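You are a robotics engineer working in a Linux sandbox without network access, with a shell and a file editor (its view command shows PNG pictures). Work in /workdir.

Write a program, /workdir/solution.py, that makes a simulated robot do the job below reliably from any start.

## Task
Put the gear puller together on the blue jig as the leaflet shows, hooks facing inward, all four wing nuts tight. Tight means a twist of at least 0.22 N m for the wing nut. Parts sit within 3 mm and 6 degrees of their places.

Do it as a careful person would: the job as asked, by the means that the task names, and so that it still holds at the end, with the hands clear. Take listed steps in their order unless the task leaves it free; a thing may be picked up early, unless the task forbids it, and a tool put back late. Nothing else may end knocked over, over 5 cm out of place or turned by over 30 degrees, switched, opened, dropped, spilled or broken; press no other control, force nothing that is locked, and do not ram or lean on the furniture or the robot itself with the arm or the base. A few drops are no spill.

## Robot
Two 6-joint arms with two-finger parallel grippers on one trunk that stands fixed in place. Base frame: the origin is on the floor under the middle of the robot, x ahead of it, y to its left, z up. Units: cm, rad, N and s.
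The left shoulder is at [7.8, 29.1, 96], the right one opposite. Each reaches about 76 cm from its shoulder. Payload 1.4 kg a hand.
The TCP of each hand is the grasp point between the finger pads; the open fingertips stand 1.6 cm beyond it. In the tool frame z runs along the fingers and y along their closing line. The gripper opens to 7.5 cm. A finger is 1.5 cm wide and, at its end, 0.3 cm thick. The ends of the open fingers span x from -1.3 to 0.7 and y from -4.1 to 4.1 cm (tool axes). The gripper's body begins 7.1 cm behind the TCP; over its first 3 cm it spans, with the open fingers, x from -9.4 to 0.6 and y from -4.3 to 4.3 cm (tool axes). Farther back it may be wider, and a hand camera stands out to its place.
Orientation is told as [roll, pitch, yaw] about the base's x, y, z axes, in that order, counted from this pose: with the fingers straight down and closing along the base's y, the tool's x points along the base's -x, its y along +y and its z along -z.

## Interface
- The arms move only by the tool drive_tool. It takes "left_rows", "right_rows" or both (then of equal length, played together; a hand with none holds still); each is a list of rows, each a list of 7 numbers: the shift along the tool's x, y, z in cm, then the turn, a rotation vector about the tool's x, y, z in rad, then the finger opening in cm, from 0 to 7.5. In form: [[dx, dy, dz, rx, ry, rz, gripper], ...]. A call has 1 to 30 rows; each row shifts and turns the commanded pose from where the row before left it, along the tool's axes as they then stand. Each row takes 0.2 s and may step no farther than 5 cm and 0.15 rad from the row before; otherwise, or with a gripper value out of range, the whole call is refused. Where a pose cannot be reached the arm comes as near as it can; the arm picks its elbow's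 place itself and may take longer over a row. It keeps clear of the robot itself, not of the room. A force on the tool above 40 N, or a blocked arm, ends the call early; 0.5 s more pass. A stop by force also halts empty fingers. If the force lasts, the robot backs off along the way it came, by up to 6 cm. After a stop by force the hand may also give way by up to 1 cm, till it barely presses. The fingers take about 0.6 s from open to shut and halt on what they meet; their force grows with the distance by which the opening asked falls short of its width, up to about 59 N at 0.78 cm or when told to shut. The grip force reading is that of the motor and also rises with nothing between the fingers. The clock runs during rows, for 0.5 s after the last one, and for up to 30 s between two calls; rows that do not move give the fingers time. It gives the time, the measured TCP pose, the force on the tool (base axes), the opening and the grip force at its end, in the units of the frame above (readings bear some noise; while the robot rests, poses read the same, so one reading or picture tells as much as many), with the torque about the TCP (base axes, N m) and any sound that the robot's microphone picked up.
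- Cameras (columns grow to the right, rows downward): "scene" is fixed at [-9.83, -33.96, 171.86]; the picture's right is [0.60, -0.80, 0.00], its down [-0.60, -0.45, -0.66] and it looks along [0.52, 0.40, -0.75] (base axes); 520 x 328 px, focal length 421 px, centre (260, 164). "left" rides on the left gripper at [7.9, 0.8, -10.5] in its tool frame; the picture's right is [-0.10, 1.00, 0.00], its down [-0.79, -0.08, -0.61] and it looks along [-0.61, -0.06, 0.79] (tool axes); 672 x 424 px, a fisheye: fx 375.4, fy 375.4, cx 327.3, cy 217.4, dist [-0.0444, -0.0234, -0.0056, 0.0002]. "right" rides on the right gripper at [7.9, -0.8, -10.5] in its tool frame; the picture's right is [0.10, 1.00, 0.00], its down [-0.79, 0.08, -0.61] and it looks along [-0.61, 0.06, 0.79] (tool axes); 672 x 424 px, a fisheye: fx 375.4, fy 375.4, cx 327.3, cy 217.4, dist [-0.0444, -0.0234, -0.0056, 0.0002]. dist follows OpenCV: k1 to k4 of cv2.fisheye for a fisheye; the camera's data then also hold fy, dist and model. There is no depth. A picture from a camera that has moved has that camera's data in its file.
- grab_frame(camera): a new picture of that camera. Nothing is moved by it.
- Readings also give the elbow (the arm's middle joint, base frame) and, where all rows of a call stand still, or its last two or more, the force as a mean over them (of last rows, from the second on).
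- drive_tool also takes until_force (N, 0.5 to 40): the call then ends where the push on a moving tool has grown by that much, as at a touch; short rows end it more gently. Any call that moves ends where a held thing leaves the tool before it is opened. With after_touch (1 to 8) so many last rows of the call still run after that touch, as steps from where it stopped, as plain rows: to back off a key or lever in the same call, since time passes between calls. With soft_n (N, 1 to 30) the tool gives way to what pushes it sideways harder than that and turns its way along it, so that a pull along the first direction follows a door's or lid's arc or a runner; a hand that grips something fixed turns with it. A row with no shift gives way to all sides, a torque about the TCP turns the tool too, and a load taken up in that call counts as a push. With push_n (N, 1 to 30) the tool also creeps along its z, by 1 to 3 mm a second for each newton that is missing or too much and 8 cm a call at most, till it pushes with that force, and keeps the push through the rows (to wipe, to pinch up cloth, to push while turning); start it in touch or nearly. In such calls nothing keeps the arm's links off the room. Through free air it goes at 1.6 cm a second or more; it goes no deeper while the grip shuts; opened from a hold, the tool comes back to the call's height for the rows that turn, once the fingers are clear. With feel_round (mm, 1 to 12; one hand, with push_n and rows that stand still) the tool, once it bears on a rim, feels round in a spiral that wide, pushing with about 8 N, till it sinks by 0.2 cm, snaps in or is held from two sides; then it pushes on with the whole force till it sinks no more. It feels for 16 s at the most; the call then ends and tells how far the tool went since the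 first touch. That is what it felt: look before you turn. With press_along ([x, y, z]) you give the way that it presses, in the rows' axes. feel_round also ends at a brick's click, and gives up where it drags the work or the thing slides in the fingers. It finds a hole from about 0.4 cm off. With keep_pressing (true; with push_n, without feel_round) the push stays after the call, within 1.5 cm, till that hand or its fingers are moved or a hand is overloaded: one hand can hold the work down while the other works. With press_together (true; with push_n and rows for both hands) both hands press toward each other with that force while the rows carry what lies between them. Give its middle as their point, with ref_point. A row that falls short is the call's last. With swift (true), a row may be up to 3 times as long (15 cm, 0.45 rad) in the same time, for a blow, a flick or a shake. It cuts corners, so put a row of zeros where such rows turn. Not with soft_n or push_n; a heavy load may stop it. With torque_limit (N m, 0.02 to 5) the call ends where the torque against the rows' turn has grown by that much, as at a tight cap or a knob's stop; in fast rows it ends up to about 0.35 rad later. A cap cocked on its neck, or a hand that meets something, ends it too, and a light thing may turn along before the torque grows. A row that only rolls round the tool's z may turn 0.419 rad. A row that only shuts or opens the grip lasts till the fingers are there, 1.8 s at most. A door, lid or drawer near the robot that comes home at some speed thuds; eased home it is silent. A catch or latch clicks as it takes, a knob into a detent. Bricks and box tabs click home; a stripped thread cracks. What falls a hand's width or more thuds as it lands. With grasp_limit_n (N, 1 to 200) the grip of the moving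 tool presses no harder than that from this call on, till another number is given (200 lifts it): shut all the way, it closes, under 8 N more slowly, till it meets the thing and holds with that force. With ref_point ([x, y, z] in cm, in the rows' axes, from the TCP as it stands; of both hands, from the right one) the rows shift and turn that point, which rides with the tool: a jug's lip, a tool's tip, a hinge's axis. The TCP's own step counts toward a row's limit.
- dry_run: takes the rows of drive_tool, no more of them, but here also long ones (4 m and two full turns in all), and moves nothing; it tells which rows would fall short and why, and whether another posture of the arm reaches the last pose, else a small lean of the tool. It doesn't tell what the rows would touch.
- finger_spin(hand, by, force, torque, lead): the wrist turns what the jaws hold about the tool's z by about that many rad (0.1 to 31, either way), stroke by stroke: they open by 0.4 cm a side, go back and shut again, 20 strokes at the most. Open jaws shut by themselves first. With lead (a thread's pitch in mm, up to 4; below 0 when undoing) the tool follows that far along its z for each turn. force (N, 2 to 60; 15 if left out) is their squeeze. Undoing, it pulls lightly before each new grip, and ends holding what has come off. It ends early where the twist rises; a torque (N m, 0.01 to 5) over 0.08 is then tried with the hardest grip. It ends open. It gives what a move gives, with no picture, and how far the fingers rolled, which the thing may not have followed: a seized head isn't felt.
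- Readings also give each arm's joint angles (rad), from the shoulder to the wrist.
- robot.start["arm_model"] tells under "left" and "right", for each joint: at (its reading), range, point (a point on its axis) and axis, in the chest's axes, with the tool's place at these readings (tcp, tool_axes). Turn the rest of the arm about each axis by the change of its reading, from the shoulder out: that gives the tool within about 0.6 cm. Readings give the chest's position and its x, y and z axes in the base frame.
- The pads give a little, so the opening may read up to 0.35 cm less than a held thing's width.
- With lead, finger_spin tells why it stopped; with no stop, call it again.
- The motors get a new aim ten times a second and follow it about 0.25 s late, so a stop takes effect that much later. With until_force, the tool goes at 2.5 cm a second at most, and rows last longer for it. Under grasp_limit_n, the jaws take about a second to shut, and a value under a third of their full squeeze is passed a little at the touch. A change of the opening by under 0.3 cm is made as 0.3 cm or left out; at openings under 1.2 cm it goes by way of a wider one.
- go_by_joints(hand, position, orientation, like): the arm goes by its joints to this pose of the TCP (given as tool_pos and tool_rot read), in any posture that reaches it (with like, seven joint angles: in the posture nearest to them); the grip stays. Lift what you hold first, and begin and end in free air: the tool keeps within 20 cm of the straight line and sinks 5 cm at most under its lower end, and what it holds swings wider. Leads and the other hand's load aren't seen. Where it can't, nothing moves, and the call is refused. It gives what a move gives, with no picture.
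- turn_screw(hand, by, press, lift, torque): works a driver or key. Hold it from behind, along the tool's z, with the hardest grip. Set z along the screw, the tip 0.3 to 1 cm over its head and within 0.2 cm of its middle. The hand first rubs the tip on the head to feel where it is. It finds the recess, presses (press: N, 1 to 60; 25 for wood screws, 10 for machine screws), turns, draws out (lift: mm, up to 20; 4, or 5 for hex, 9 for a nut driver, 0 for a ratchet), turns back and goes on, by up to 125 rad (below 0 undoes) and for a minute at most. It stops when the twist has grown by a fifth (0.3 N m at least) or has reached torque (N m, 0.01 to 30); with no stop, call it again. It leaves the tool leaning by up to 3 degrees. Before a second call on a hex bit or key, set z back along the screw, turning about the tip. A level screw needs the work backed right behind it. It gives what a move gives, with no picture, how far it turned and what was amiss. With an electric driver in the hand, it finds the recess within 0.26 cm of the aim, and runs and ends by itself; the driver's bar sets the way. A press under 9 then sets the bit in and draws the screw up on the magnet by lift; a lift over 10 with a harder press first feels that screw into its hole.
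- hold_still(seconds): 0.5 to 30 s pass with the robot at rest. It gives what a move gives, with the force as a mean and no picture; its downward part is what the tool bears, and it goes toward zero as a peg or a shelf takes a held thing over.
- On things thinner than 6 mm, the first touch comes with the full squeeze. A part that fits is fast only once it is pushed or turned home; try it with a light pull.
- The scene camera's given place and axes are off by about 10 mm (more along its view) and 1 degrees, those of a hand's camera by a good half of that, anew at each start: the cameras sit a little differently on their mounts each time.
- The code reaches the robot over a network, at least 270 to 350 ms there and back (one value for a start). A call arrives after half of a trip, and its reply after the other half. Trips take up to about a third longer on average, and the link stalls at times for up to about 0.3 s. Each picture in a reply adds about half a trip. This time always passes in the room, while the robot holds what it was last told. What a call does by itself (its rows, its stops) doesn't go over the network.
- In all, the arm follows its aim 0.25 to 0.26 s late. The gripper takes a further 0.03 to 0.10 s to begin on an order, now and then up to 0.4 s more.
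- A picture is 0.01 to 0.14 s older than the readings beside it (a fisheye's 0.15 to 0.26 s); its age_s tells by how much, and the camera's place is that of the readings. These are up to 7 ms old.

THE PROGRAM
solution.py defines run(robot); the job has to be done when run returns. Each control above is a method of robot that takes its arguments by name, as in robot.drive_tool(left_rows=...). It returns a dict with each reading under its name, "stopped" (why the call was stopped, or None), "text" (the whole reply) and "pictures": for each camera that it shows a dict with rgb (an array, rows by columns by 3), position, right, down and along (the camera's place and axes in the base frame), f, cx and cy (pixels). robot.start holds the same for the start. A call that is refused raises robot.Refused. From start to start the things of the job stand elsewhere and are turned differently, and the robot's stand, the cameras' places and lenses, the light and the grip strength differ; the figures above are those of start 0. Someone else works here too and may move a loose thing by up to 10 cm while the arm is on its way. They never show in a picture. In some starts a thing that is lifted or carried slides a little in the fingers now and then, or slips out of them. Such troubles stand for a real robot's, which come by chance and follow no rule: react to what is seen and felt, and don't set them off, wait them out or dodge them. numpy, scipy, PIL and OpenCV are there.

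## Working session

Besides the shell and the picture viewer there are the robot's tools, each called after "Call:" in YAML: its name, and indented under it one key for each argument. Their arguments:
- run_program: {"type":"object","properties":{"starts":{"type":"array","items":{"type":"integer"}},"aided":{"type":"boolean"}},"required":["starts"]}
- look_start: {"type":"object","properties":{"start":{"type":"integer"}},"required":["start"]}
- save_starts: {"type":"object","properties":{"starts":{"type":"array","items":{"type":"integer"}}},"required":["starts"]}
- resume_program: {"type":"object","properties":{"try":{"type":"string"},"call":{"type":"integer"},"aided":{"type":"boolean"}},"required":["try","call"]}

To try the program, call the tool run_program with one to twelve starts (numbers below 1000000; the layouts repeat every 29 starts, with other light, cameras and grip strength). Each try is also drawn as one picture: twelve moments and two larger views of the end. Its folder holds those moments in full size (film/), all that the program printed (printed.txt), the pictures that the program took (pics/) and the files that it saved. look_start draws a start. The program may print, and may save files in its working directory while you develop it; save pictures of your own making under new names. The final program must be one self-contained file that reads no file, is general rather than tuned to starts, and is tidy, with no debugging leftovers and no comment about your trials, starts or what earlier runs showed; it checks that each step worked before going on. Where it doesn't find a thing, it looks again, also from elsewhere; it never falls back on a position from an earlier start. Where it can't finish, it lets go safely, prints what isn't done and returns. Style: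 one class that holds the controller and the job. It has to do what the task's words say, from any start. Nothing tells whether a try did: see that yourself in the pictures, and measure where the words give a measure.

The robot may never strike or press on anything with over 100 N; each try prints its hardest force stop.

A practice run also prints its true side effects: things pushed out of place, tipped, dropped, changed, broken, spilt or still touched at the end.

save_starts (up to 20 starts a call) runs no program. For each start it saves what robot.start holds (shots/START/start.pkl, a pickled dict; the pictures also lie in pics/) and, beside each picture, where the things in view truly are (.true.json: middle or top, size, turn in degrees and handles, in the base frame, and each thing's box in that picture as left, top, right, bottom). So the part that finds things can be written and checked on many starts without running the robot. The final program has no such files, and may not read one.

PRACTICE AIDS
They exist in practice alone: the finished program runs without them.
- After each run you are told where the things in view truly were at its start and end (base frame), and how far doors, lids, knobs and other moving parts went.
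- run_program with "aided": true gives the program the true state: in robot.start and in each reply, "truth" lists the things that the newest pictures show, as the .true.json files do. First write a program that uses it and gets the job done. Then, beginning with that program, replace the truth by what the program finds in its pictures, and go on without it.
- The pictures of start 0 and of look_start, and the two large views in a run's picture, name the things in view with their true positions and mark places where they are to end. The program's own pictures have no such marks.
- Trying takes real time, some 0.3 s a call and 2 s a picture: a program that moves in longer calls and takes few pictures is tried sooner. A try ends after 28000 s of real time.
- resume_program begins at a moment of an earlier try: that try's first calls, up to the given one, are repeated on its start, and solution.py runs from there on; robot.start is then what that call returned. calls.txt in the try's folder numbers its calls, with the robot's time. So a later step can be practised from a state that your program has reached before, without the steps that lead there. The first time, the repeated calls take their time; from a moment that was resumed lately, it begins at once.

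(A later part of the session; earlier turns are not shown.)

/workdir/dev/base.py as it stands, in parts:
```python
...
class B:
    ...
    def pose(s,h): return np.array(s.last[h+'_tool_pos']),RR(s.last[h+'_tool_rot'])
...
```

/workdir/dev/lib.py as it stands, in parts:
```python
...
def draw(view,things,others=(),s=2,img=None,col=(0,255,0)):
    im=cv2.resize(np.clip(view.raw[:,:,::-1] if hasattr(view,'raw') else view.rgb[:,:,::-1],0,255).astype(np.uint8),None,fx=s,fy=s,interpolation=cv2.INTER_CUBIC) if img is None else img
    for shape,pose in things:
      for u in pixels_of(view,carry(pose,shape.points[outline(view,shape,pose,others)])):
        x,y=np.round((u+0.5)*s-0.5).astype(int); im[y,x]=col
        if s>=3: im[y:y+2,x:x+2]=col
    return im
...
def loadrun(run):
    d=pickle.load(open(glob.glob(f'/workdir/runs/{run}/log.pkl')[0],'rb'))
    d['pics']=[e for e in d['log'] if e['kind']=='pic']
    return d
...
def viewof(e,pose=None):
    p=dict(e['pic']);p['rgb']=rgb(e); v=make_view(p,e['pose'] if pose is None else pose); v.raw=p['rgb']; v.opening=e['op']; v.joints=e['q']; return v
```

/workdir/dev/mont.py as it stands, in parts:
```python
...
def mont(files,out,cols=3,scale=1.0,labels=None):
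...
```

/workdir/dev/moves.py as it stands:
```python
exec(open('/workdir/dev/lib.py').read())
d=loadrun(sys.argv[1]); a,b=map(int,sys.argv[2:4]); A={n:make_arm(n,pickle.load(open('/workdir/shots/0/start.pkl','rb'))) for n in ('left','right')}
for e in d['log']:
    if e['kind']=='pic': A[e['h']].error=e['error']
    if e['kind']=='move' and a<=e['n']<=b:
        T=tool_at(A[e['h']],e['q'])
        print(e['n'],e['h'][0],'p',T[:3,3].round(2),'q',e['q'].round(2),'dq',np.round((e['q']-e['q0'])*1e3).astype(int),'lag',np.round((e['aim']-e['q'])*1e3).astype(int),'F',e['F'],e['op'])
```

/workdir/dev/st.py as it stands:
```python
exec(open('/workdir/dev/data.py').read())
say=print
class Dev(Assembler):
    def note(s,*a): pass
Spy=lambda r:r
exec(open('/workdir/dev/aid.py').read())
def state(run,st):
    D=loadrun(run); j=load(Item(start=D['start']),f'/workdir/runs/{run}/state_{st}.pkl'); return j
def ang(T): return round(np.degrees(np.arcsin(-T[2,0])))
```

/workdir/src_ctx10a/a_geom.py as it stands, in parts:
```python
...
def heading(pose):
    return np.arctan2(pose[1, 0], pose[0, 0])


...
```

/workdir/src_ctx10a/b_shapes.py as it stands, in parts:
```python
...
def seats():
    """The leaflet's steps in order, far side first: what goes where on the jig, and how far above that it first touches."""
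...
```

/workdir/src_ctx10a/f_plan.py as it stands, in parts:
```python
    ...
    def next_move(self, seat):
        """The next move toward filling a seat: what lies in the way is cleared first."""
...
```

Call:
run_program:
  starts: [95,90,100,88,89,92,93,94,98,99,101,103]

```text
start 95: the program ran to its end; ended at 2812 s after 1399 calls; force stops 0; side effects: none; picture: runs/035_start95/film.png
truly, at the start (base frame, cm): puller yoke middle [54.9, 29.6, 76.7], turned 95.0 degrees; puller jaw middle [46.3, 48.5, 75.5], turned -179.0 degrees; puller jaw middle [75.2, 44.0, 75.3], turned 98.0 degrees; link bolt middle [54.7, 14.8, 77.0], turned -121.0 degrees; puller link middle [65.3, -7.0, 75.9], turned 0.0 degrees; brass washer middle [49.7, -7.1, 75.8], turned -90.0 degrees; link bolt middle [38.8, 11.5, 76.0], turned -177.0 degrees; puller link middle [65.3, -12.8, 75.9], turned 0.0 degrees; brass washer middle [49.7, -12.9, 75.8], turned -90.0 degrees; link bolt middle [63.0, -34.9, 76.0], turned 89.0 degrees; puller link middle [65.4, -18.6, 75.9], turned 0.0 degrees; brass washer middle [49.8, -18.7, 75.8], turned -90.0 degrees; link bolt middle [44.2, -1.0, 74.7], turned 114.0 degrees; puller link middle [65.4, -24.4, 75.9], turned 0.0 degrees; brass washer middle [49.8, -24.5, 75.8], turned -90.0 degrees; wing nut middle [40.0, 7.2, 75.1], turned -176.0 degrees
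truly, at the end (base frame, cm): puller yoke middle [57.0, 18.0, 77.4], turned 0.0 degrees; puller jaw middle [49.8, 10.2, 77.4], turned -179.0 degrees; puller jaw middle [64.2, 10.3, 77.4], turned 0.0 degrees; link bolt middle [64.8, 15.1, 77.6], turned -124.0 degrees; puller link middle [51.1, 18.0, 78.2], turned 57.0 degrees; brass washer middle [64.8, 15.1, 78.6], turned -32.0 degrees; link bolt middle [61.0, 21.0, 77.6], turned 175.0 degrees; puller link middle [62.9, 18.0, 78.2], turned 123.0 degrees; brass washer middle [61.0, 21.0, 78.6], turned -50.0 degrees; link bolt middle [53.0, 21.0, 77.6], turned 115.0 degrees; puller link middle [62.9, 18.0, 76.5], turned 122.0 degrees; brass washer middle [53.0, 20.9, 78.6], turned -83.0 degrees; link bolt middle [49.2, 15.1, 77.6], turned -5.0 degrees; puller link middle [51.1, 18.0, 76.5], turned 57.0 degrees; brass washer middle [49.2, 15.1, 78.6], turned -77.0 degrees; wing nut middle [61.0, 21.0, 79.8], turned -96.0 degrees

start 90: the program ran to its end; ended at 2531 s after 1195 calls; force stops 1, the hardest at 40 N; side effects: none; picture: runs/035_start90/film.png
truly, at the start (base frame, cm): puller yoke middle [55.5, 47.8, 75.7], turned 96.0 degrees; puller jaw middle [29.9, 34.6, 75.5], turned 178.0 degrees; puller jaw middle [37.2, 34.3, 75.5], turned -2.0 degrees; link bolt middle [25.3, -34.4, 76.0], turned 16.0 degrees; puller link middle [57.1, -19.8, 75.9], turned -3.0 degrees; brass washer middle [41.5, -18.9, 75.8], turned -93.0 degrees; link bolt middle [61.6, -11.2, 76.0], turned -57.0 degrees; puller link middle [56.8, -25.6, 75.9], turned -3.0 degrees; brass washer middle [41.2, -24.7, 75.8], turned -93.0 degrees; link bolt middle [48.7, 7.2, 77.0], turned 98.0 degrees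; puller link middle [56.5, -31.4, 75.9], turned -3.0 degrees; brass washer middle [40.9, -30.5, 75.8], turned -93.0 degrees; puller link middle [56.1, -37.2, 75.9], turned -3.0 degrees; brass washer middle [40.6, -36.3, 75.8], turned -93.0 degrees; wing nut middle [28.2, -27.5, 75.1], turned 111.0 degrees; wing nut middle [44.5, -12.4, 74.7], turned 177.0 degrees
truly, at the end (base frame, cm): puller yoke middle [47.0, 8.0, 77.4], turned 0.0 degrees; puller jaw middle [39.7, 0.3, 77.4], turned 179.0 degrees; puller jaw middle [54.2, 0.2, 77.4], turned 0.0 degrees; link bolt middle [43.0, 11.0, 77.6], turned 175.0 degrees; puller link middle [41.1, 8.1, 76.5], turned 57.0 degrees; brass washer middle [54.8, 5.1, 78.6], turned -62.0 degrees; link bolt middle [51.0, 11.0, 77.6], turned -5.0 degrees; puller link middle [52.9, 8.0, 76.5], turned 122.0 degrees; brass washer middle [51.0, 11.0, 78.6], turned -74.0 degrees; link bolt middle [54.8, 5.1, 77.6], turned 116.0 degrees; puller link middle [52.9, 8.0, 78.2], turned 123.0 degrees; brass washer middle [39.2, 5.1, 78.6], turned -152.0 degrees; link bolt middle [39.2, 5.1, 77.6], turned 175.0 degrees; puller link middle [41.1, 8.0, 78.2], turned 57.0 degrees; brass washer middle [43.0, 11.0, 78.6], turned 45.0 degrees; wing nut middle [51.0, 11.0, 79.8], turned -81.0 degrees

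start 100: the program ran to its end; ended at 2476 s after 1190 calls; force stops 0; side effects: none; picture: runs/035_start100/film.png
truly, at the start (base frame, cm): puller yoke middle [40.5, 11.9, 76.7], turned -54.0 degrees; puller jaw middle [31.4, 35.7, 75.5], turned 177.0 degrees; puller jaw middle [38.6, 35.3, 75.5], turned -3.0 degrees; link bolt middle [39.0, -47.5, 74.7], turned 4.0 degrees; puller link middle [48.4, -23.3, 75.9], turned 0.0 degrees; brass washer middle [32.8, -23.3, 75.8], turned -90.0 degrees; link bolt middle [32.4, -49.7, 76.0], turned 177.0 degrees; puller link middle [48.4, -29.1, 75.9], turned 0.0 degrees; brass washer middle [32.8, -29.1, 75.8], turned -90.0 degrees; link bolt middle [40.9, -50.2, 76.0], turned -165.0 degrees; puller link middle [48.4, -34.9, 75.9], turned 0.0 degrees; brass washer middle [32.8, -34.9, 75.8], turned -90.0 degrees; link bolt middle [35.7, -55.2, 76.0], turned -6.0 degrees; puller link middle [48.4, -40.7, 75.9], turned 0.0 degrees; brass washer middle [32.8, -40.7, 75.8], turned -90.0 degrees; wing nut middle [23.0, -10.3, 75.1], turned 39.0 degrees
truly, at the end (base frame, cm): puller yoke middle [42.0, 2.9, 77.4], turned 0.0 degrees; puller jaw middle [34.7, -4.8, 77.4], turned 180.0 degrees; puller jaw middle [49.3, -4.8, 77.4], turned 0.0 degrees; link bolt middle [34.2, 0.1, 77.6], turned -65.0 degrees; brass washer middle [49.8, 0.1, 78.6], turned 32.0 degrees; link bolt middle [46.0, 6.0, 77.6], turned 175.0 degrees; puller link middle [48.0, 3.0, 78.2], turned 123.0 degrees; brass washer middle [38.0, 6.0, 78.6], turned -32.0 degrees; link bolt middle [49.8, 0.1, 77.6], turned -124.0 degrees; puller link middle [36.1, 3.0, 78.2], turned 57.0 degrees; brass washer middle [34.2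, 0.1, 78.6], turned 30.0 degrees; link bolt middle [38.0, 6.0, 77.6], turned 55.0 degrees; puller link middle [47.9, 3.0, 76.5], turned 123.0 degrees; brass washer middle [46.1, 6.0, 78.6], turned -147.0 degrees; wing nut middle [46.0, 6.0, 79.8], turned 131.0 degrees; wing nut middle [34.2, 0.1, 79.8], turned 7.0 degrees

start 88: the program ran to its end; ended at 804 s after 474 calls; force stops 0; side effects: none; picture: runs/035_start88/film.png
truly, at the start (base frame, cm): puller yoke middle [53.3, 19.6, 75.8], turned 3.0 degrees; puller jaw middle [33.1, 37.1, 75.5], turned 180.0 degrees; puller jaw middle [49.1, 37.2, 75.5], turned -116.0 degrees; link bolt middle [46.4, -6.8, 77.0], turned 171.0 degrees; puller link middle [53.4, -18.3, 75.9], turned 0.0 degrees; brass washer middle [37.8, -18.3, 75.8], turned -90.0 degrees; link bolt middle [52.1, -45.7, 76.0], turned -8.0 degrees; puller link middle [53.4, -24.1, 75.9], turned 0.0 degrees; brass washer middle [37.8, -24.1, 75.8], turned -90.0 degrees; link bolt middle [36.6, 12.8, 77.0], turned 129.0 degrees; puller link middle [53.4, -29.9, 75.9], turned 0.0 degrees; brass washer middle [37.8, -29.9, 75.8], turned -90.0 degrees; link bolt middle [26.5, -22.8, 76.0], turned 65.0 degrees; puller link middle [53.4, -35.7, 75.9], turned 0.0 degrees; brass washer middle [37.8, -35.7, 75.8], turned -90.0 degrees; wing nut middle [24.1, -36.9, 75.1], turned 7.0 degrees
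truly, at the end (base frame, cm): puller yoke middle [47.0, 8.0, 77.4], turned 0.0 degrees; puller jaw middle [33.1, 37.1, 75.5], turned 180.0 degrees; puller jaw middle [51.8, 38.9, 76.7], turned 117.0 degrees; link bolt middle [54.8, 5.1, 77.6], turned 180.0 degrees; puller link middle [52.9, 8.1, 76.5], turned 122.0 degrees; brass washer middle [37.8, -18.3, 75.8], turned -90.0 degrees; puller link middle [41.0, 8.0, 76.5], turned 57.0 degrees; brass washer middle [37.8, -24.1, 75.8], turned -90.0 degrees; puller link middle [53.4, -29.9, 75.9], turned 0.0 degrees; brass washer middle [37.8, -29.9, 75.8], turned -90.0 degrees; puller link middle [53.4, -35.7, 75.9], turned 0.0 degrees; brass washer middle [37.8, -35.7, 75.8], turned -90.0 degrees; wing nut middle [24.1, -36.9, 75.1], turned 7.0 degrees; wing nut middle [45.0, -28.1, 76.0], turned -120.0 degrees; wing nut middle [54.2, -12.4, 75.1], turned 2.0 degrees; yoke board middle [44.0, 37.0, 75.1], turned -90.0 degrees
Not finished, because no jaw is at hand. Still to be fitted: jaw, jaw, link, link, washer, washer, washer, washer, nut, nut, nut, nut.

start 89: the program ran to its end; ended at 2520 s after 1229 calls; force stops 0; side effects: none; picture: runs/035_start89/film.png
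truly, at the start (base frame, cm): puller yoke middle [57.9, 43.5, 76.2], turned 153.0 degrees; puller jaw middle [34.5, 28.9, 75.5], turned -179.0 degrees; puller jaw middle [42.9, -2.7, 75.6], turned 59.0 degrees; link bolt middle [53.8, -53.3, 76.0], turned -16.0 degrees; puller link middle [53.4, -28.3, 75.9], turned 0.0 degrees; brass washer middle [37.8, -28.3, 75.8], turned -90.0 degrees; link bolt middle [42.4, -23.2, 76.0], turned -111.0 degrees; puller link middle [53.4, -34.1, 75.9], turned 0.0 degrees; brass washer middle [37.8, -34.1, 75.8], turned -90.0 degrees; link bolt middle [27.8, -17.9, 76.0], turned 179.0 degrees; puller link middle [53.4, -39.9, 75.9], turned 0.0 degrees; brass washer middle [37.8, -39.9, 75.8], turned -90.0 degrees; link bolt middle [62.3, -11.4, 76.0], turned -20.0 degrees; puller link middle [53.4, -45.7, 75.9], turned 0.0 degrees; brass washer middle [37.8, -45.7, 75.8], turned -90.0 degrees; wing nut middle [27.5, -12.3, 75.1], turned 124.0 degrees
truly, at the end (base frame, cm): puller yoke middle [46.9, -2.0, 77.4], turned 0.0 degrees; puller jaw middle [39.8, -9.7, 77.4], turned -180.0 degrees; puller jaw middle [54.2, -9.7, 77.4], turned 0.0 degrees; link bolt middle [39.2, -4.9, 77.6], turned 55.0 degrees; puller link middle [52.9, -1.9, 76.5], turned 123.0 degrees; brass washer middle [54.8, -4.9, 78.6], turned -156.0 degrees; puller link middle [41.0, -1.9, 76.5], turned 57.0 degrees; brass washer middle [51.0, 1.0, 78.6], turned 13.0 degrees; puller link middle [53.0, -2.0, 78.2], turned 123.0 degrees; brass washer middle [43.0, 1.0, 78.6], turned 43.0 degrees; puller link middle [41.1, -2.0, 78.2], turned 57.0 degrees; brass washer middle [39.2, -4.9, 78.6], turned 26.0 degrees; wing nut middle [43.0, 1.0, 79.8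], turned -121.0 degrees; wing nut middle [54.8, -4.9, 79.8], turned 130.0 degrees; wing nut middle [39.2, -4.9, 79.8], turned 52.0 degrees; wing nut middle [51.0, 1.0, 79.8], turned 129.0 degrees

start 92: the program ran to its end; ended at 2410 s after 1186 calls; force stops 0; side effects: none; picture: runs/035_start92/film.png
truly, at the start (base frame, cm): puller yoke middle [48.4, 24.1, 76.6], turned 147.0 degrees; puller jaw middle [33.2, 27.9, 75.5], turned -177.0 degrees; puller jaw middle [31.5, 3.0, 74.6], turned -11.0 degrees; link bolt middle [26.2, -28.1, 76.0], turned 17.0 degrees; puller link middle [53.4, -28.3, 75.9], turned 0.0 degrees; brass washer middle [37.8, -28.3, 75.8], turned -90.0 degrees; link bolt middle [36.7, -54.3, 76.0], turned -154.0 degrees; puller link middle [53.4, -34.1, 75.9], turned 0.0 degrees; brass washer middle [37.8, -34.1, 75.8], turned -90.0 degrees; link bolt middle [26.2, -47.8, 76.0], turned -40.0 degrees; puller link middle [53.4, -39.9, 75.9], turned 0.0 degrees; brass washer middle [37.8, -39.9, 75.8], turned -90.0 degrees; link bolt middle [51.2, -21.8, 76.0], turned 14.0 degrees; puller link middle [53.4, -45.7, 75.9], turned 0.0 degrees; brass washer middle [37.8, -45.7, 75.8], turned -90.0 degrees; wing nut middle [58.6, -20.6, 75.1], turned -35.0 degrees
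truly, at the end (base frame, cm): puller yoke middle [47.0, -2.0, 77.4], turned 0.0 degrees; puller jaw middle [39.8, -9.8, 77.4], turned 180.0 degrees; puller jaw middle [54.2, -9.7, 77.4], turned 0.0 degrees; link bolt middle [51.0, 1.0, 77.6], turned -125.0 degrees; puller link middle [41.0, -1.9, 76.5], turned 57.0 degrees; brass washer middle [54.9, -4.8, 78.6], turned -175.0 degrees; link bolt middle [39.2, -4.9, 77.6], turned -65.0 degrees; puller link middle [52.9, -1.9, 76.5], turned 123.0 degrees; brass washer middle [51.0, 1.0, 78.6], turned 17.0 degrees; link bolt middle [43.0, 1.0, 77.6], turned 115.0 degrees; puller link middle [52.9, -1.9, 78.2], turned 123.0 degrees; brass washer middle [43.0, 1.0, 78.6], turned 44.0 degrees; link bolt middle [54.8, -4.9, 77.6], turned 56.0 degrees; puller link middle [41.1, -2.0, 78.2], turned 57.0 degrees; brass washer middle [39.2, -4.9, 78.6], turned 29.0 degrees; wing nut middle [51.0, 1.0, 79.8], turned -122.0 degrees

start 93: the program ran to its end; ended at 2470 s after 1230 calls; force stops 1, the hardest at 40 N; side effects: none; picture: runs/035_start93/film.png
truly, at the start (base frame, cm): puller yoke middle [61.6, 36.6, 75.7], turned 26.0 degrees; puller jaw middle [33.1, 28.1, 75.5], turned -171.0 degrees; puller jaw middle [44.3, 15.2, 75.6], turned 159.0 degrees; link bolt middle [70.3, -38.2, 76.0], turned 85.0 degrees; puller link middle [49.9, -27.4, 75.9], turned 1.0 degrees; brass washer middle [34.3, -27.7, 75.8], turned -89.0 degrees; link bolt middle [53.6, -9.6, 77.0], turned -139.0 degrees; puller link middle [50.0, -33.2, 75.9], turned 1.0 degrees; brass washer middle [34.4, -33.5, 75.8], turned -89.0 degrees; link bolt middle [45.8, -53.6, 76.0], turned -69.0 degrees; puller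 link middle [50.1, -39.0, 75.9], turned 1.0 degrees; brass washer middle [34.5, -39.3, 75.8], turned -89.0 degrees; puller link middle [50.3, -44.8, 75.9], turned 1.0 degrees; brass washer middle [34.7, -45.1, 75.8], turned -89.0 degrees; wing nut middle [40.5, -54.0, 75.1], turned -166.0 degrees; wing nut middle [30.4, 2.4, 75.1], turned 156.0 degrees
truly, at the end (base frame, cm): puller yoke middle [47.0, -2.0, 77.4], turned 0.0 degrees; puller jaw middle [39.7, -9.8, 77.4], turned 179.0 degrees; puller jaw middle [54.1, -9.8, 77.4], turned -1.0 degrees; link bolt middle [39.2, -4.9, 77.6], turned 175.0 degrees; puller link middle [41.1, -1.9, 76.5], turned 57.0 degrees; brass washer middle [43.0, 1.0, 78.6], turned -137.0 degrees; link bolt middle [54.8, -4.9, 77.6], turned -125.0 degrees; puller link middle [52.9, -2.0, 78.2], turned 123.0 degrees; brass washer middle [54.8, -4.9, 78.6], turned -164.0 degrees; link bolt middle [43.0, 1.0, 77.6], turned -5.0 degrees; puller link middle [41.1, -1.9, 78.2], turned 57.0 degrees; brass washer middle [51.0, 1.0, 78.6], turned 32.0 degrees; puller link middle [52.9, -1.9, 76.5], turned 122.0 degrees; brass washer middle [39.2, -4.9, 78.6], turned 30.0 degrees; wing nut middle [54.8, -4.9, 79.8], turned -51.0 degrees; wing nut middle [43.0, 1.0, 79.8], turned -127.0 degrees

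start 94: the program ran to its end; ended at 2828 s after 1444 calls; force stops 0; side effects: none; picture: runs/035_start94/film.png
truly, at the start (base frame, cm): puller yoke middle [35.5, 26.7, 75.7], turned 85.0 degrees; puller jaw middle [36.7, 50.2, 75.5], turned 176.0 degrees; puller jaw middle [43.9, 49.7, 75.5], turned -4.0 degrees; link bolt middle [44.3, 13.2, 77.0], turned -167.0 degrees; puller link middle [53.4, -8.3, 75.9], turned 0.0 degrees; brass washer middle [37.8, -8.3, 75.8], turned -90.0 degrees; link bolt middle [39.3, -35.2, 76.0], turned -40.0 degrees; puller link middle [53.4, -14.1, 75.9], turned 0.0 degrees; brass washer middle [37.8, -14.1, 75.8], turned -90.0 degrees; link bolt middle [53.3, 10.3, 77.0], turned -102.0 degrees; puller link middle [53.4, -19.9, 75.9], turned 0.0 degrees; brass washer middle [37.8, -19.9, 75.8], turned -90.0 degrees; link bolt middle [66.7, -31.2, 76.0], turned 16.0 degrees; puller link middle [53.4, -25.7, 75.9], turned 0.0 degrees; brass washer middle [37.8, -25.7, 75.8], turned -90.0 degrees; wing nut middle [61.9, 10.3, 75.1], turned -175.0 degrees
truly, at the end (base frame, cm): puller yoke middle [47.0, 18.0, 77.4], turned -1.0 degrees; puller jaw middle [39.7, 10.3, 77.4], turned 179.0 degrees; puller jaw middle [54.2, 10.2, 77.4], turned 0.0 degrees; link bolt middle [51.0, 21.0, 77.6], turned 175.0 degrees; puller link middle [52.9, 18.1, 76.5], turned -58.0 degrees; link bolt middle [43.0, 21.0, 77.6], turned -65.0 degrees; puller link middle [41.1, 18.0, 76.5], turned 57.0 degrees; brass washer middle [51.0, 21.0, 78.6], turned -27.0 degrees; puller link middle [52.9, 18.0, 78.2], turned 123.0 degrees; brass washer middle [43.0, 21.0, 78.6], turned 80.0 degrees; link bolt middle [39.2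, 15.1, 77.6], turned 55.0 degrees; puller link middle [41.1, 18.0, 78.2], turned 58.0 degrees; brass washer middle [39.2, 15.1, 78.6], turned -123.0 degrees; wing nut middle [39.2, 15.1, 79.8], turned -9.0 degrees; wing nut middle [51.0, 21.0, 79.8], turned -66.0 degrees; wing nut middle [43.0, 21.0, 79.8], turned 111.0 degrees

start 98: the program ran to its end; ended at 2234 s after 1064 calls; force stops 0; side effects: none; picture: runs/035_start98/film.png
truly, at the start (base frame, cm): puller yoke middle [50.3, 31.5, 76.7], turned 158.0 degrees; puller jaw middle [29.0, 48.4, 75.5], turned -166.0 degrees; puller jaw middle [36.7, 55.1, 75.5], turned 9.0 degrees; link bolt middle [22.7, 24.5, 76.0], turned 15.0 degrees; puller link middle [48.4, -3.3, 75.9], turned 0.0 degrees; brass washer middle [32.8, -3.3, 75.8], turned -90.0 degrees; link bolt middle [37.6, 9.6, 77.0], turned 6.0 degrees; puller link middle [48.4, -9.1, 75.9], turned 0.0 degrees; brass washer middle [32.8, -9.1, 75.8], turned -90.0 degrees; link bolt middle [33.2, -25.2, 76.0], turned 108.0 degrees; puller link middle [48.4, -14.9, 75.9], turned 0.0 degrees; brass washer middle [32.8, -14.9, 75.8], turned -90.0 degrees; link bolt middle [60.0, -12.6, 76.0], turned -88.0 degrees; puller link middle [48.4, -20.7, 75.9], turned 0.0 degrees; brass washer middle [32.8, -20.7, 75.8], turned -90.0 degrees; wing nut middle [26.5, -14.8, 76.0], turned 1.0 degrees
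truly, at the end (base frame, cm): puller yoke middle [41.9, 23.0, 77.4], turned -1.0 degrees; puller jaw middle [34.7, 15.2, 77.4], turned 179.0 degrees; puller jaw middle [49.2, 15.3, 77.4], turned 0.0 degrees; link bolt middle [46.0, 26.0, 77.6], turned -5.0 degrees; puller link middle [48.0, 23.0, 76.5], turned -58.0 degrees; brass washer middle [49.8, 20.1, 78.6], turned -14.0 degrees; link bolt middle [49.8, 20.1, 77.6], turned -5.0 degrees; puller link middle [36.1, 23.0, 76.5], turned 57.0 degrees; brass washer middle [46.0, 26.0, 78.6], turned 1.0 degrees; link bolt middle [38.0, 26.0, 77.6], turned 175.0 degrees; puller link middle [47.9, 23.0, 78.2], turned -57.0 degrees; brass washer middle [38.0, 26.0, 78.6], turned -16.0 degrees; link bolt middle [34.2, 20.1, 77.6], turned -65.0 degrees; puller link middle [36.1, 23.0, 78.2], turned 57.0 degrees; brass washer middle [34.2, 20.1, 78.6], turned -121.0 degrees; wing nut middle [38.0, 26.0, 79.8], turned 83.0 degrees

start 99: the program ran to its end; ended at 2300 s after 1080 calls; force stops 0; side effects: none; picture: runs/035_start99/film.png
truly, at the start (base frame, cm): puller yoke middle [50.2, 48.7, 76.3], turned 156.0 degrees; puller jaw middle [28.0, 61.4, 75.5], turned -179.0 degrees; puller jaw middle [41.8, 70.9, 75.5], turned 111.0 degrees; link bolt middle [25.3, 9.5, 76.9], turned 78.0 degrees; puller link middle [48.4, 6.7, 75.9], turned 0.0 degrees; brass washer middle [32.8, 6.7, 75.8], turned -90.0 degrees; link bolt middle [27.7, 19.7, 76.0], turned 57.0 degrees; puller link middle [48.4, 0.9, 75.9], turned 0.0 degrees; brass washer middle [32.8, 0.9, 75.8], turned -90.0 degrees; link bolt middle [23.4, 32.7, 76.0], turned 76.0 degrees; puller link middle [48.4, -4.9, 75.9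], turned 0.0 degrees; brass washer middle [32.8, -4.9, 75.8], turned -90.0 degrees; link bolt middle [57.3, -15.7, 76.0], turned 109.0 degrees; puller link middle [48.4, -10.7, 75.9], turned 0.0 degrees; brass washer middle [32.8, -10.7, 75.8], turned -90.0 degrees; wing nut middle [25.6, 27.6, 75.1], turned -142.0 degrees
truly, at the end (base frame, cm): puller yoke middle [41.9, 33.0, 77.4], turned -1.0 degrees; puller jaw middle [34.7, 25.3, 77.4], turned 179.0 degrees; puller jaw middle [49.1, 25.2, 77.4], turned -1.0 degrees; link bolt middle [38.0, 36.0, 77.6], turned 115.0 degrees; puller link middle [47.9, 33.0, 76.5], turned -58.0 degrees; brass washer middle [49.8, 30.1, 78.6], turned 3.0 degrees; link bolt middle [49.8, 30.1, 77.6], turned 116.0 degrees; puller link middle [36.1, 33.1, 76.5], turned 57.0 degrees; brass washer middle [46.0, 36.0, 78.6], turned 16.0 degrees; link bolt middle [46.0, 36.0, 77.6], turned 115.0 degrees; puller link middle [47.9, 33.1, 78.2], turned -57.0 degrees; brass washer middle [38.0, 36.0, 78.6], turned 13.0 degrees; link bolt middle [34.2, 30.1, 77.6], turned 115.0 degrees; puller link middle [36.1, 33.1, 78.2], turned -123.0 degrees; brass washer middle [34.2, 30.1, 78.6], turned -2.0 degrees; wing nut middle [49.8, 30.1, 79.8], turned -69.0 degrees

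start 101: the program ran to its end; ended at 2797 s after 1401 calls; force stops 1, the hardest at 40 N; side effects: none; picture: runs/035_start101/film.png
truly, at the start (base frame, cm): puller yoke middle [55.6, 20.1, 76.6], turned 164.0 degrees; puller jaw middle [35.0, 36.7, 75.5], turned 176.0 degrees; puller jaw middle [53.6, 42.5, 75.5], turned -170.0 degrees; link bolt middle [34.0, -28.5, 76.9], turned -109.0 degrees; puller link middle [53.4, -18.3, 75.9], turned 0.0 degrees; brass washer middle [37.8, -18.3, 75.8], turned -90.0 degrees; link bolt middle [66.0, -24.7, 76.0], turned -103.0 degrees; puller link middle [53.4, -24.1, 75.9], turned 0.0 degrees; brass washer middle [37.8, -24.1, 75.8], turned -90.0 degrees; link bolt middle [33.9, -20.4, 76.9], turned -51.0 degrees; puller link middle [53.4, -29.9, 75.9], turned 0.0 degrees; brass washer middle [37.8, -29.9, 75.8], turned -90.0 degrees; link bolt middle [24.5, -21.2, 76.0], turned -8.0 degrees; puller link middle [53.4, -35.7, 75.9], turned 0.0 degrees; brass washer middle [37.8, -35.7, 75.8], turned -90.0 degrees; wing nut middle [41.8, -2.4, 76.1], turned -99.0 degrees
truly, at the end (base frame, cm): puller yoke middle [46.9, 8.0, 77.4], turned -1.0 degrees; puller jaw middle [39.7, 0.2, 77.4], turned 179.0 degrees; puller jaw middle [54.2, 0.2, 77.4], turned 0.0 degrees; puller link middle [41.0, 8.0, 76.5], turned 57.0 degrees; brass washer middle [54.8, 5.1, 78.6], turned -46.0 degrees; link bolt middle [54.8, 5.1, 77.6], turned -64.0 degrees; puller link middle [52.9, 8.0, 78.2], turned 123.0 degrees; brass washer middle [51.0, 11.0, 78.6], turned -73.0 degrees; link bolt middle [51.0, 11.0, 77.6], turned -5.0 degrees; puller link middle [41.1, 8.1, 78.2], turned 57.0 degrees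; brass washer middle [43.0, 11.0, 78.6], turned 49.0 degrees; link bolt middle [43.0, 11.0, 77.6], turned 55.0 degrees; puller link middle [52.9, 8.1, 76.5], turned 122.0 degrees; brass washer middle [39.2, 5.1, 78.6], turned 45.0 degrees; wing nut middle [43.0, 11.0, 79.8], turned 52.0 degrees; wing nut middle [51.0, 11.0, 79.8], turned -97.0 degrees

start 103: the program ran to its end; ended at 2383 s after 1134 calls; force stops 0; side effects: none; picture: runs/035_start103/film.png
truly, at the start (base frame, cm): puller yoke middle [52.6, 42.8, 76.6], turned -17.0 degrees; puller jaw middle [28.3, 55.3, 75.5], turned 174.0 degrees; puller jaw middle [35.5, 54.5, 75.5], turned -6.0 degrees; link bolt middle [38.1, 17.1, 77.0], turned -120.0 degrees; puller link middle [53.9, -7.0, 75.9], turned -10.0 degrees; brass washer middle [38.5, -4.4, 75.8], turned -100.0 degrees; link bolt middle [58.0, 12.6, 76.0], turned -143.0 degrees; puller link middle [52.9, -12.7, 75.9], turned -10.0 degrees; brass washer middle [37.5, -10.1, 75.8], turned -100.0 degrees; link bolt middle [26.7, 10.7, 76.0], turned -71.0 degrees; puller link middle [52.0, -18.4, 75.9], turned -10.0 degrees; brass washer middle [36.6, -15.8, 75.8], turned -100.0 degrees; link bolt middle [42.1, -18.3, 76.9], turned -126.0 degrees; puller link middle [51.0, -24.1, 75.9], turned -10.0 degrees; brass washer middle [35.6, -21.5, 75.8], turned -100.0 degrees; wing nut middle [36.6, 23.0, 76.1], turned 178.0 degrees
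truly, at the end (base frame, cm): puller yoke middle [42.0, 23.0, 77.4], turned 0.0 degrees; puller jaw middle [34.7, 15.3, 77.4], turned 179.0 degrees; puller jaw middle [49.1, 15.2, 77.4], turned -1.0 degrees; link bolt middle [46.0, 26.0, 77.6], turned -125.0 degrees; puller link middle [47.9, 23.1, 76.5], turned -58.0 degrees; brass washer middle [49.8, 20.1, 78.6], turned -14.0 degrees; link bolt middle [49.8, 20.1, 77.6], turned -125.0 degrees; puller link middle [36.1, 23.0, 76.5], turned 57.0 degrees; brass washer middle [46.0, 26.0, 78.6], turned -15.0 degrees; link bolt middle [38.0, 26.0, 77.6], turned -5.0 degrees; puller link middle [36.1, 23.1, 78.2], turned 57.0 degrees; brass washer middle [38.0, 26.0, 78.6], turned 45.0 degrees; link bolt middle [34.2, 20.1, 77.6], turned -125.0 degrees; puller link middle [47.9, 23.1, 78.2], turned 123.0 degrees; brass washer middle [34.2, 20.1, 78.6], turned 46.0 degrees; wing nut middle [38.0, 26.0, 79.8], turned -67.0 degrees
```

```bash
cd /workdir; for s in 95 90 100 88 89 92 93 94 98 99 101 103; do echo "=========== $s $(tail -1 runs/035_start$s/log.txt | cut -c1-80)"; grep '!!' runs/035_start$s/log.txt | grep -v 'torque grew' | cut -c1-150; done
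```

```text
=========== 95 END 2812.2 cpu 130.290314927 real 57.4
!! 95 drive_tool stopped in row 7 (left hand): the held thing left the tool; the commanded pose is now the measured one []
96 !! trouble a yoke slipped
328 !! trouble the fingers did not get round a yoke
!! 394 drive_tool stopped in row 4 (left hand): the held thing left the tool; the commanded pose is now the measured one []
395 !! trouble a jaw slipped
597 !! trouble a washer is not where it was
=========== 90 END 2531.2 cpu 121.259185548 real 53.0
549 !! trouble a washer is not on its seat
584 !! trouble a washer is not on its seat
641 !! trouble a nut was missed
!! 921 drive_tool stopped in row 2 (right hand): the force on the tool passed its limit at 40 N (the readings are from after the stop); the commanded 
922 !! trouble the arm was stopped
=========== 100 END 2476.3 cpu 152.912900601 real 54.4
=========== 88 END 803.5 cpu 76.849848956 real 14.0
352 !! trouble a jaw is not where it was
367 !! trouble no jaw is at hand
419 !! trouble no jaw is at hand
471 !! trouble no jaw is at hand
=========== 89 END 2519.9 cpu 85.141221729 real 54.7
601 !! trouble a nut was missed
662 !! trouble the fingers did not get round a nut
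823 !! trouble the fingers did not get round a nut
=========== 92 END 2409.7 cpu 103.351365092 real 52.3
738 !! trouble a nut sits wrongly in the fingers
849 !! trouble the fingers did not get round a nut
891 !! trouble the fingers did not get round a nut
=========== 93 END 2469.6 cpu 82.131873664 real 51.1
!! 142 drive_tool stopped in row 3 (right hand): the force on the tool passed its limit at 40 N (the readings are from after the stop); the commanded 
143 !! trouble the arm was stopped
=========== 94 END 2828.3 cpu 120.725474893 real 57.6
628 !! trouble a washer would not go into its place
651 !! trouble a washer was missed
662 !! trouble a washer was missed
677 !! trouble a washer was missed
692 !! trouble a washer was missed
705 !! trouble a washer was missed
717 !! trouble a washer was missed
733 !! trouble a washer was missed
745 !! trouble a washer was missed
756 !! trouble a washer was missed
!! 772 drive_tool stopped in row 11 (left hand): the held thing left the tool; the commanded pose is now the measured one []
!! sound 772 ['heard: thud']
773 !! trouble a washer slipped
1147 !! trouble a nut is not where it was
1264 !! trouble the fingers did not get round a nut
=========== 98 END 2234.2 cpu 90.219273468 real 50.4
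=========== 99 END 2300.0 cpu 86.341632064 real 51.5
285 !! trouble the fingers did not get round a jaw
!! 324 drive_tool stopped in row 7 (left hand): the held thing left the tool; the commanded pose is now the measured one []
325 !! trouble a jaw slipped
=========== 101 END 2797.2 cpu 117.425354225 real 57.3
!! 689 drive_tool stopped in row 2 (left hand): the force on the tool passed its limit at 40 N (the readings are from after the stop); the commanded p
690 !! trouble the arm was stopped
868 !! trouble a nut is not on its bolt
978 !! trouble the fingers did not get round a nut
994 !! trouble the fingers did not get round a nut
1011 !! trouble the fingers did not get round a nut
1067 !! trouble the fingers did not get round a nut
!! 1383 drive_tool stopped in row 5 (right hand): the held thing left the tool; the commanded pose is now the measured one []
=========== 103 END 2382.6 cpu 112.737244742 real 50.9
858 !! trouble the fingers did not get round a nut
979 !! trouble the fingers did not get round a nut
1064 !! trouble the fingers did not get round a nut
1090 !! trouble the fingers did not get round a nut
1107 !! trouble the fingers did not get round a nut
```

View /workdir/runs/035_start88/film.png

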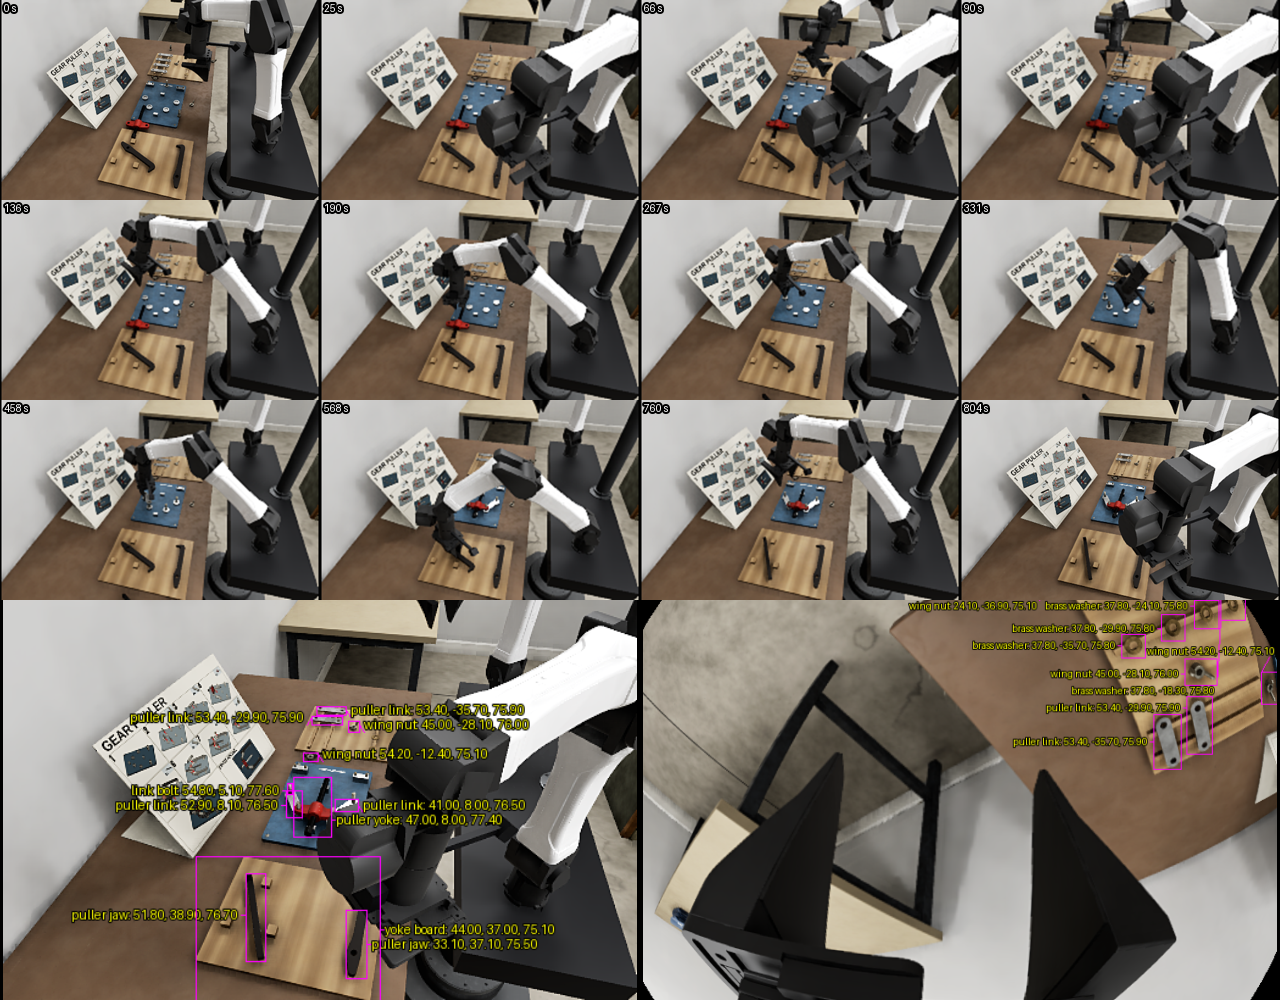

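```bash
cd /workdir && grep -n '' runs/035_start88/log.txt | sed -n '/seat 7 jaw/,$p' | grep -v 'slot\|review [^j]\|identify.*\[\]' | cut -c1-210 | head -50; grep '^part jaw' runs/035_start88/log.txt; CY=212 python3 dev/pic.py 035_start88:352,356,358,360 420 1 all
```

```text
174:######## seat 7 jaw t 551.4 cpu 40 real 10.3
175:328 === move jaw jaw left False 6.40 [51.4, 35.6, 75.5] 5.00 1.75 551.40
176:331 refit jaw 0.91 [  0.8  -2.2   1.7 | -0.3  -0.0  -0.1]
177:336 reach [  0.8  -0.7   2.7 |  0.6  -0.2  -0.7]
178:337 shut 1.75 1.76 50.90
179:339 held jaw 0.88 [ -0.3  -0.1  -1.7 | -0.2  -0.7  -0.5] 1.76
180:349 refit jaw 0.53 [ 17.1   2.2   0.9 |  0.0  -0.3  -2.0]
181:349 === move jaw jaw left True 2.50 [47.5, 44.3, 76.8] 39.88 1.75 586.70
182:352 refit jaw 0.30 [  0.5   8.7  -0.5 |  0.1  -0.0   0.8]
183:352 !! trouble a jaw is not where it was
184:355 refit jaw 0.33 [  0.6   8.8   0.3 | -0.2  -0.0   0.3]
185:361 identify [48.  43.8] ['jaw* t153 m0.43 r1.09', 'jaw* t151 m0.45 r1.16']
190:361 identify [53.6 41.8] ['jaw* t160 m0.39 r0.95', 'jaw* t153 m0.44 r1.15']
194:367 identify [48.  43.8] ['jaw* t155 m0.39 r0.96', 'jaw* t151 m0.44 r1.12']
196:367 identify [50.8 38.6] ['jaw* t158 m0.37 r0.96', 'jaw* t159 m0.38 r1.02']
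204:367 identify [53.6 41.8] ['jaw* t159 m0.38 r0.91', 'jaw* t152 m0.47 r1.22']
206:367 !! trouble no jaw is at hand
215:419 identify [48.  43.8] ['jaw* t163 m0.55 r1.77', 'jaw* t164 m0.57 r1.85']
216:419 identify [30.  41.8] ['jaw t179 m0.82 r3.63', 'jaw t179 m0.83 r3.66']
224:419 identify [ 53.6 -11.4] ['nut t0 m0.57 r0.75', 'nut t0 m0.61 r0.84']
225:419 identify [ 44.8 -27.4] ['nut t0 m0.66 r1.09', 'nut t0 m0.69 r1.16']
226:419 identify [30.4  4.2] ['nut t0 m0.74 r1.05', 'nut t0 m0.74 r1.04']
227:419 identify [ 75.2 -13.8] ['nut t122 m0.19 r0.15', 'nut t122 m0.15 r0.08']
228:419 identify [ 78.4 -14.2] ['nut t0 m0.21 r0.13', 'nut t0 m0.19 r0.10']
230:419 identify [ 23.6 -36.6] ['nut t0 m0.61 r0.70', 'nut t0 m0.65 r0.76']
234:419 identify [ 65.2 -13. ] ['nut t0 m0.18 r0.10', 'nut t0 m0.22 r0.14']
250:419 identify [57.2 -7.4] ['nut t0 m0.23 r0.14', 'nut t0 m0.24 r0.16']
255:419 identify [50.8 -8.6] ['nut t0 m0.33 r0.29', 'nut t0 m0.34 r0.31']
260:419 identify [52.  -8.6] ['nut t0 m0.57 r0.77', 'nut t0 m0.61 r0.85']
263:419 !! trouble no jaw is at hand
272:471 identify [48.  43.8] ['jaw* t162 m0.51 r1.56', 'jaw* t162 m0.54 r1.72']
273:471 identify [30.  41.8] ['jaw t179 m0.78 r3.35', 'jaw t179 m0.78 r3.36']
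282:471 identify [ 44.8 -27.4] ['nut t0 m0.69 r1.17', 'nut t0 m0.69 r1.18']
283:471 identify [ 53.6 -11.4] ['nut t0 m0.68 r1.01', 'nut t0 m0.69 r1.04']
284:471 identify [30.4  4.2] ['nut t0 m0.75 r1.06', 'nut t0 m0.74 r1.06']
285:471 identify [ 23.6 -36.6] ['nut t0 m0.69 r0.84', 'nut t0 m0.70 r0.83']
286:471 !! trouble no jaw is at hand
287:END 803.5 cpu 76.849848956 real 14.0
part jaw [51.4 35.6 75.2] up 1.00 merit 0.68
part jaw [30.3 42.5 75.4] up -1.00 merit 0.85
```

View /workdir/tmp/a.png

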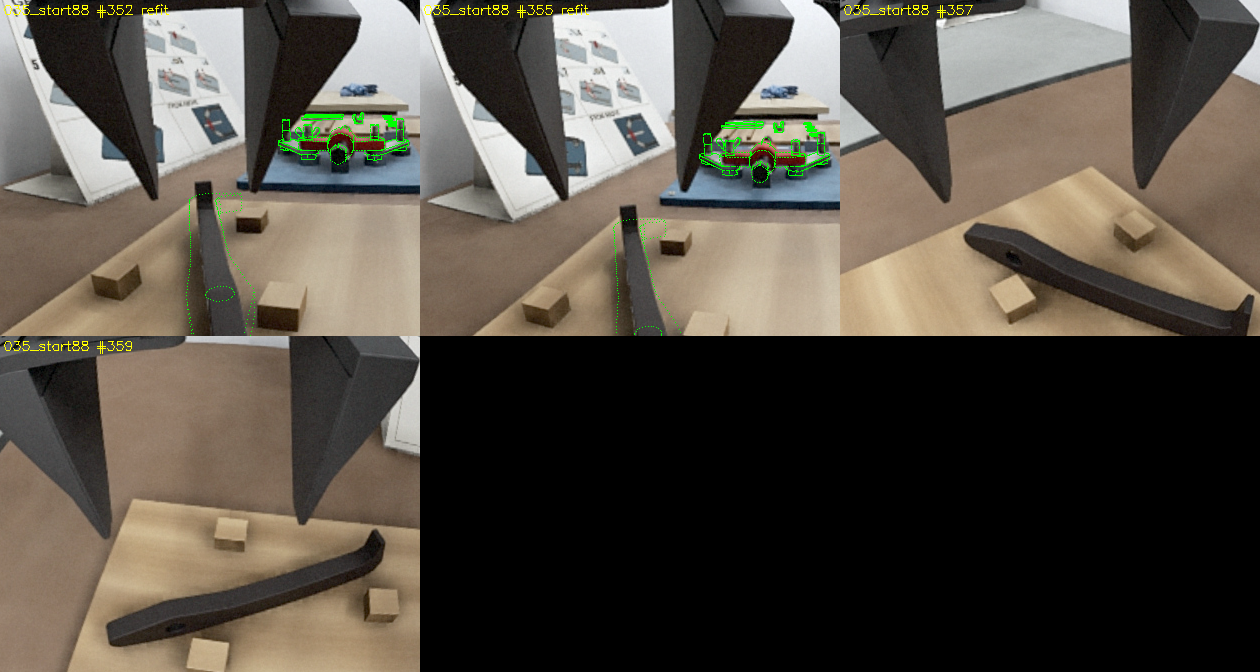

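```bash
cd /workdir && grep -H boards runs/03[45]_*/log.txt | cut -c1-120; cat > tmp/n2.py <<'E'
exec(open('/workdir/dev/st.py').read())
j=state('035_start88','s7'); D=loadrun('035_start88')
print([f.pose[:3,3].round(1) for f in j.fixtures],[round(heading(f.pose),2) for f in j.fixtures])
m=j.next_move(j.seats[7]); print(m.pose.round(2))
ims=[]
for n in (331,339,349,359):
    e=min(D['pics'],key=lambda e:abs(e['n']-n)); v=viewof(e); v.raw=(255*(v.raw/255)**0.7).astype(np.uint8)
    im=draw(v,[(f.shape,f.pose) for f in j.fixtures[1:]],[],1); im=draw(v,[(m.part.shape,m.pose)],[],1,im,(0,0,255)); ims.append(cv2.rotate(im,cv2.ROTATE_180))
mont(ims,'/workdir/tmp/a.png',2,1,['']*4)
E
python3 tmp/n2.py;  python3 dev/moves.py 035_start88 338 350
```

```text
runs/034_start61/log.txt:98 boards [[0.56, 0.65], [0.31, 0.62]]
runs/034_start66/log.txt:84 boards [[0.56, 0.55], [0.33, 0.64]]
runs/034_start67/log.txt:98 boards [[0.52, 0.56], [0.3, 0.63]]
runs/034_start68/log.txt:94 boards [[0.55, 0.58], [0.36, 0.64]]
runs/034_start71/log.txt:100 boards [[0.62, 0.67], [0.3, 0.59]]
runs/034_start73/log.txt:98 boards [[0.61, 0.68], [0.36, 0.7]]
runs/034_start76/log.txt:98 boards [[0.55, 0.54], [0.3, 0.57]]
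runs/034_start77/log.txt:98 boards [[0.54, 0.55], [0.3, 0.6]]
runs/034_start82/log.txt:100 boards [[0.63, 0.65], [0.37, 0.67]]
runs/034_start83/log.txt:94 boards [[0.61, 0.67], [0.37, 0.7]]
runs/034_start85/log.txt:98 boards [[0.58, 0.64], [0.36, 0.68]]
runs/035_start100/log.txt:100 boards [[0.64, 0.71], [0.36, 0.7]]
runs/035_start101/log.txt:100 boards [[0.56, 0.63], [0.34, 0.55]]
runs/035_start103/log.txt:100 boards [[0.57, 0.55], [0.3, 0.54]]
runs/035_start88/log.txt:100 boards [[0.58, 0.64], [0.37, 0.64]]
runs/035_start89/log.txt:100 boards [[0.64, 0.74], [0.33, 0.67]]
runs/035_start90/log.txt:98 boards [[0.51, 0.61], [0.32, 0.66]]
runs/035_start92/log.txt:100 boards [[0.61, 0.73], [0.39, 0.72]]
runs/035_start93/log.txt:100 boards [[0.62, 0.65], [0.33, 0.62]]
runs/035_start94/log.txt:100 boards [[0.53, 0.59], [0.3, 0.6]]
runs/035_start95/log.txt:84 boards [[0.5, 0.6], [0.29, 0.58]]
runs/035_start98/log.txt:100 boards [[0.53, 0.54], [0.33, 0.66]]
runs/035_start99/log.txt:98 boards [[0.65, 0.61], [0.32, 0.57]]
[array([45.9,  5.8, 75. ]), array([ 43.8, -26.3,  74.8]), array([41.9, 37.8, 74.8])] [np.float64(0.03), np.float64(0.03), np.float64(-3.11)]
[[ 0.87 -0.5   0.   46.  ]
 [ 0.5   0.87  0.   43.56]
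 [ 0.    0.    1.   75.48]
 [ 0.    0.    0.    1.  ]]
338 l p [46.76 37.41 80.45] q [-0.11  0.77  1.44  0.79  1.54 -0.54] dq [  1 -61 -56 120   2   1] lag [ -1 -59 -23  26   2   0] F [-0.5, 0.0, -5.6] 1.76
340 l p [48.66 39.52 79.61] q [-0.25  0.78  1.46  0.85  1.69  1.83] dq [-135    4   27   67  151 2379] lag [-11 -23  11  18   8  13] F [1.1, -0.5, -3.1] 1.76
342 l p [48.69 39.49 77.75] q [-0.25  0.81  1.48  0.8   1.69  1.83] dq [ -2  34  22 -61  -5 -11] lag [ -9  22  23 -60 -25 -10] F [0.6, -1.6, 5.8] 1.76
343 l p [48.68 39.44 77.76] q [-0.25  0.81  1.49  0.8   1.69  1.83] dq [ 3 -2  2  0  5  4] lag [ -1  31 -13 -42  17  19] F [-5.8, -0.2, 4.2] 1.76
344 l p [48.7  39.37 77.76] q [-0.24  0.81  1.49  0.8   1.69  1.83] dq [2 0 0 0 0 0] lag [ -1  29 -10 -45  19  20] F [-5.8, -1.1, 4.3] 1.76
345 l p [48.73 39.32 77.76] q [-0.24  0.81  1.49  0.8   1.69  1.83] dq [ 1  1 -1  1  0  2] lag [  0  28  -9 -45  24  21] F [-4.8, -1.0, 3.4] 1.76
346 l p [48.72 39.23 77.69] q [-0.24  0.81  1.48  0.8   1.69  1.83] dq [ 0  2 -1  1 -4  1] lag [ 0 49 -4  1 -2 -3] F [-3.3, 0.0, 5.7] 1.76
347 l p [48.87 39.29 77.92] q [-0.24  0.81  1.48  0.8   1.69  1.83] dq [ 0 -5 -1 -1  2  0] lag [ 0 -4 -2  0 -3  0] F [2.9, 1.7, -0.7] 2.98
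348 l p [48.78 39.3  82.37] q [-0.24  0.72  1.44  0.91  1.69  1.83] dq [ -1 -84 -42 117  -2   0] lag [  2 -21 -35  25   1   2] F [-0.7, 0.1, -1.4] 2.96
350 l p [48.12 43.45 82.33] q [-0.44  0.75  1.45  0.84  0.91 -1.54] dq [ -197    28     9   -74  -781 -3377] lag [ -9  27  -4 -20 -26 -20] F [-1.1, -1.5, 1.4] 3.56
```

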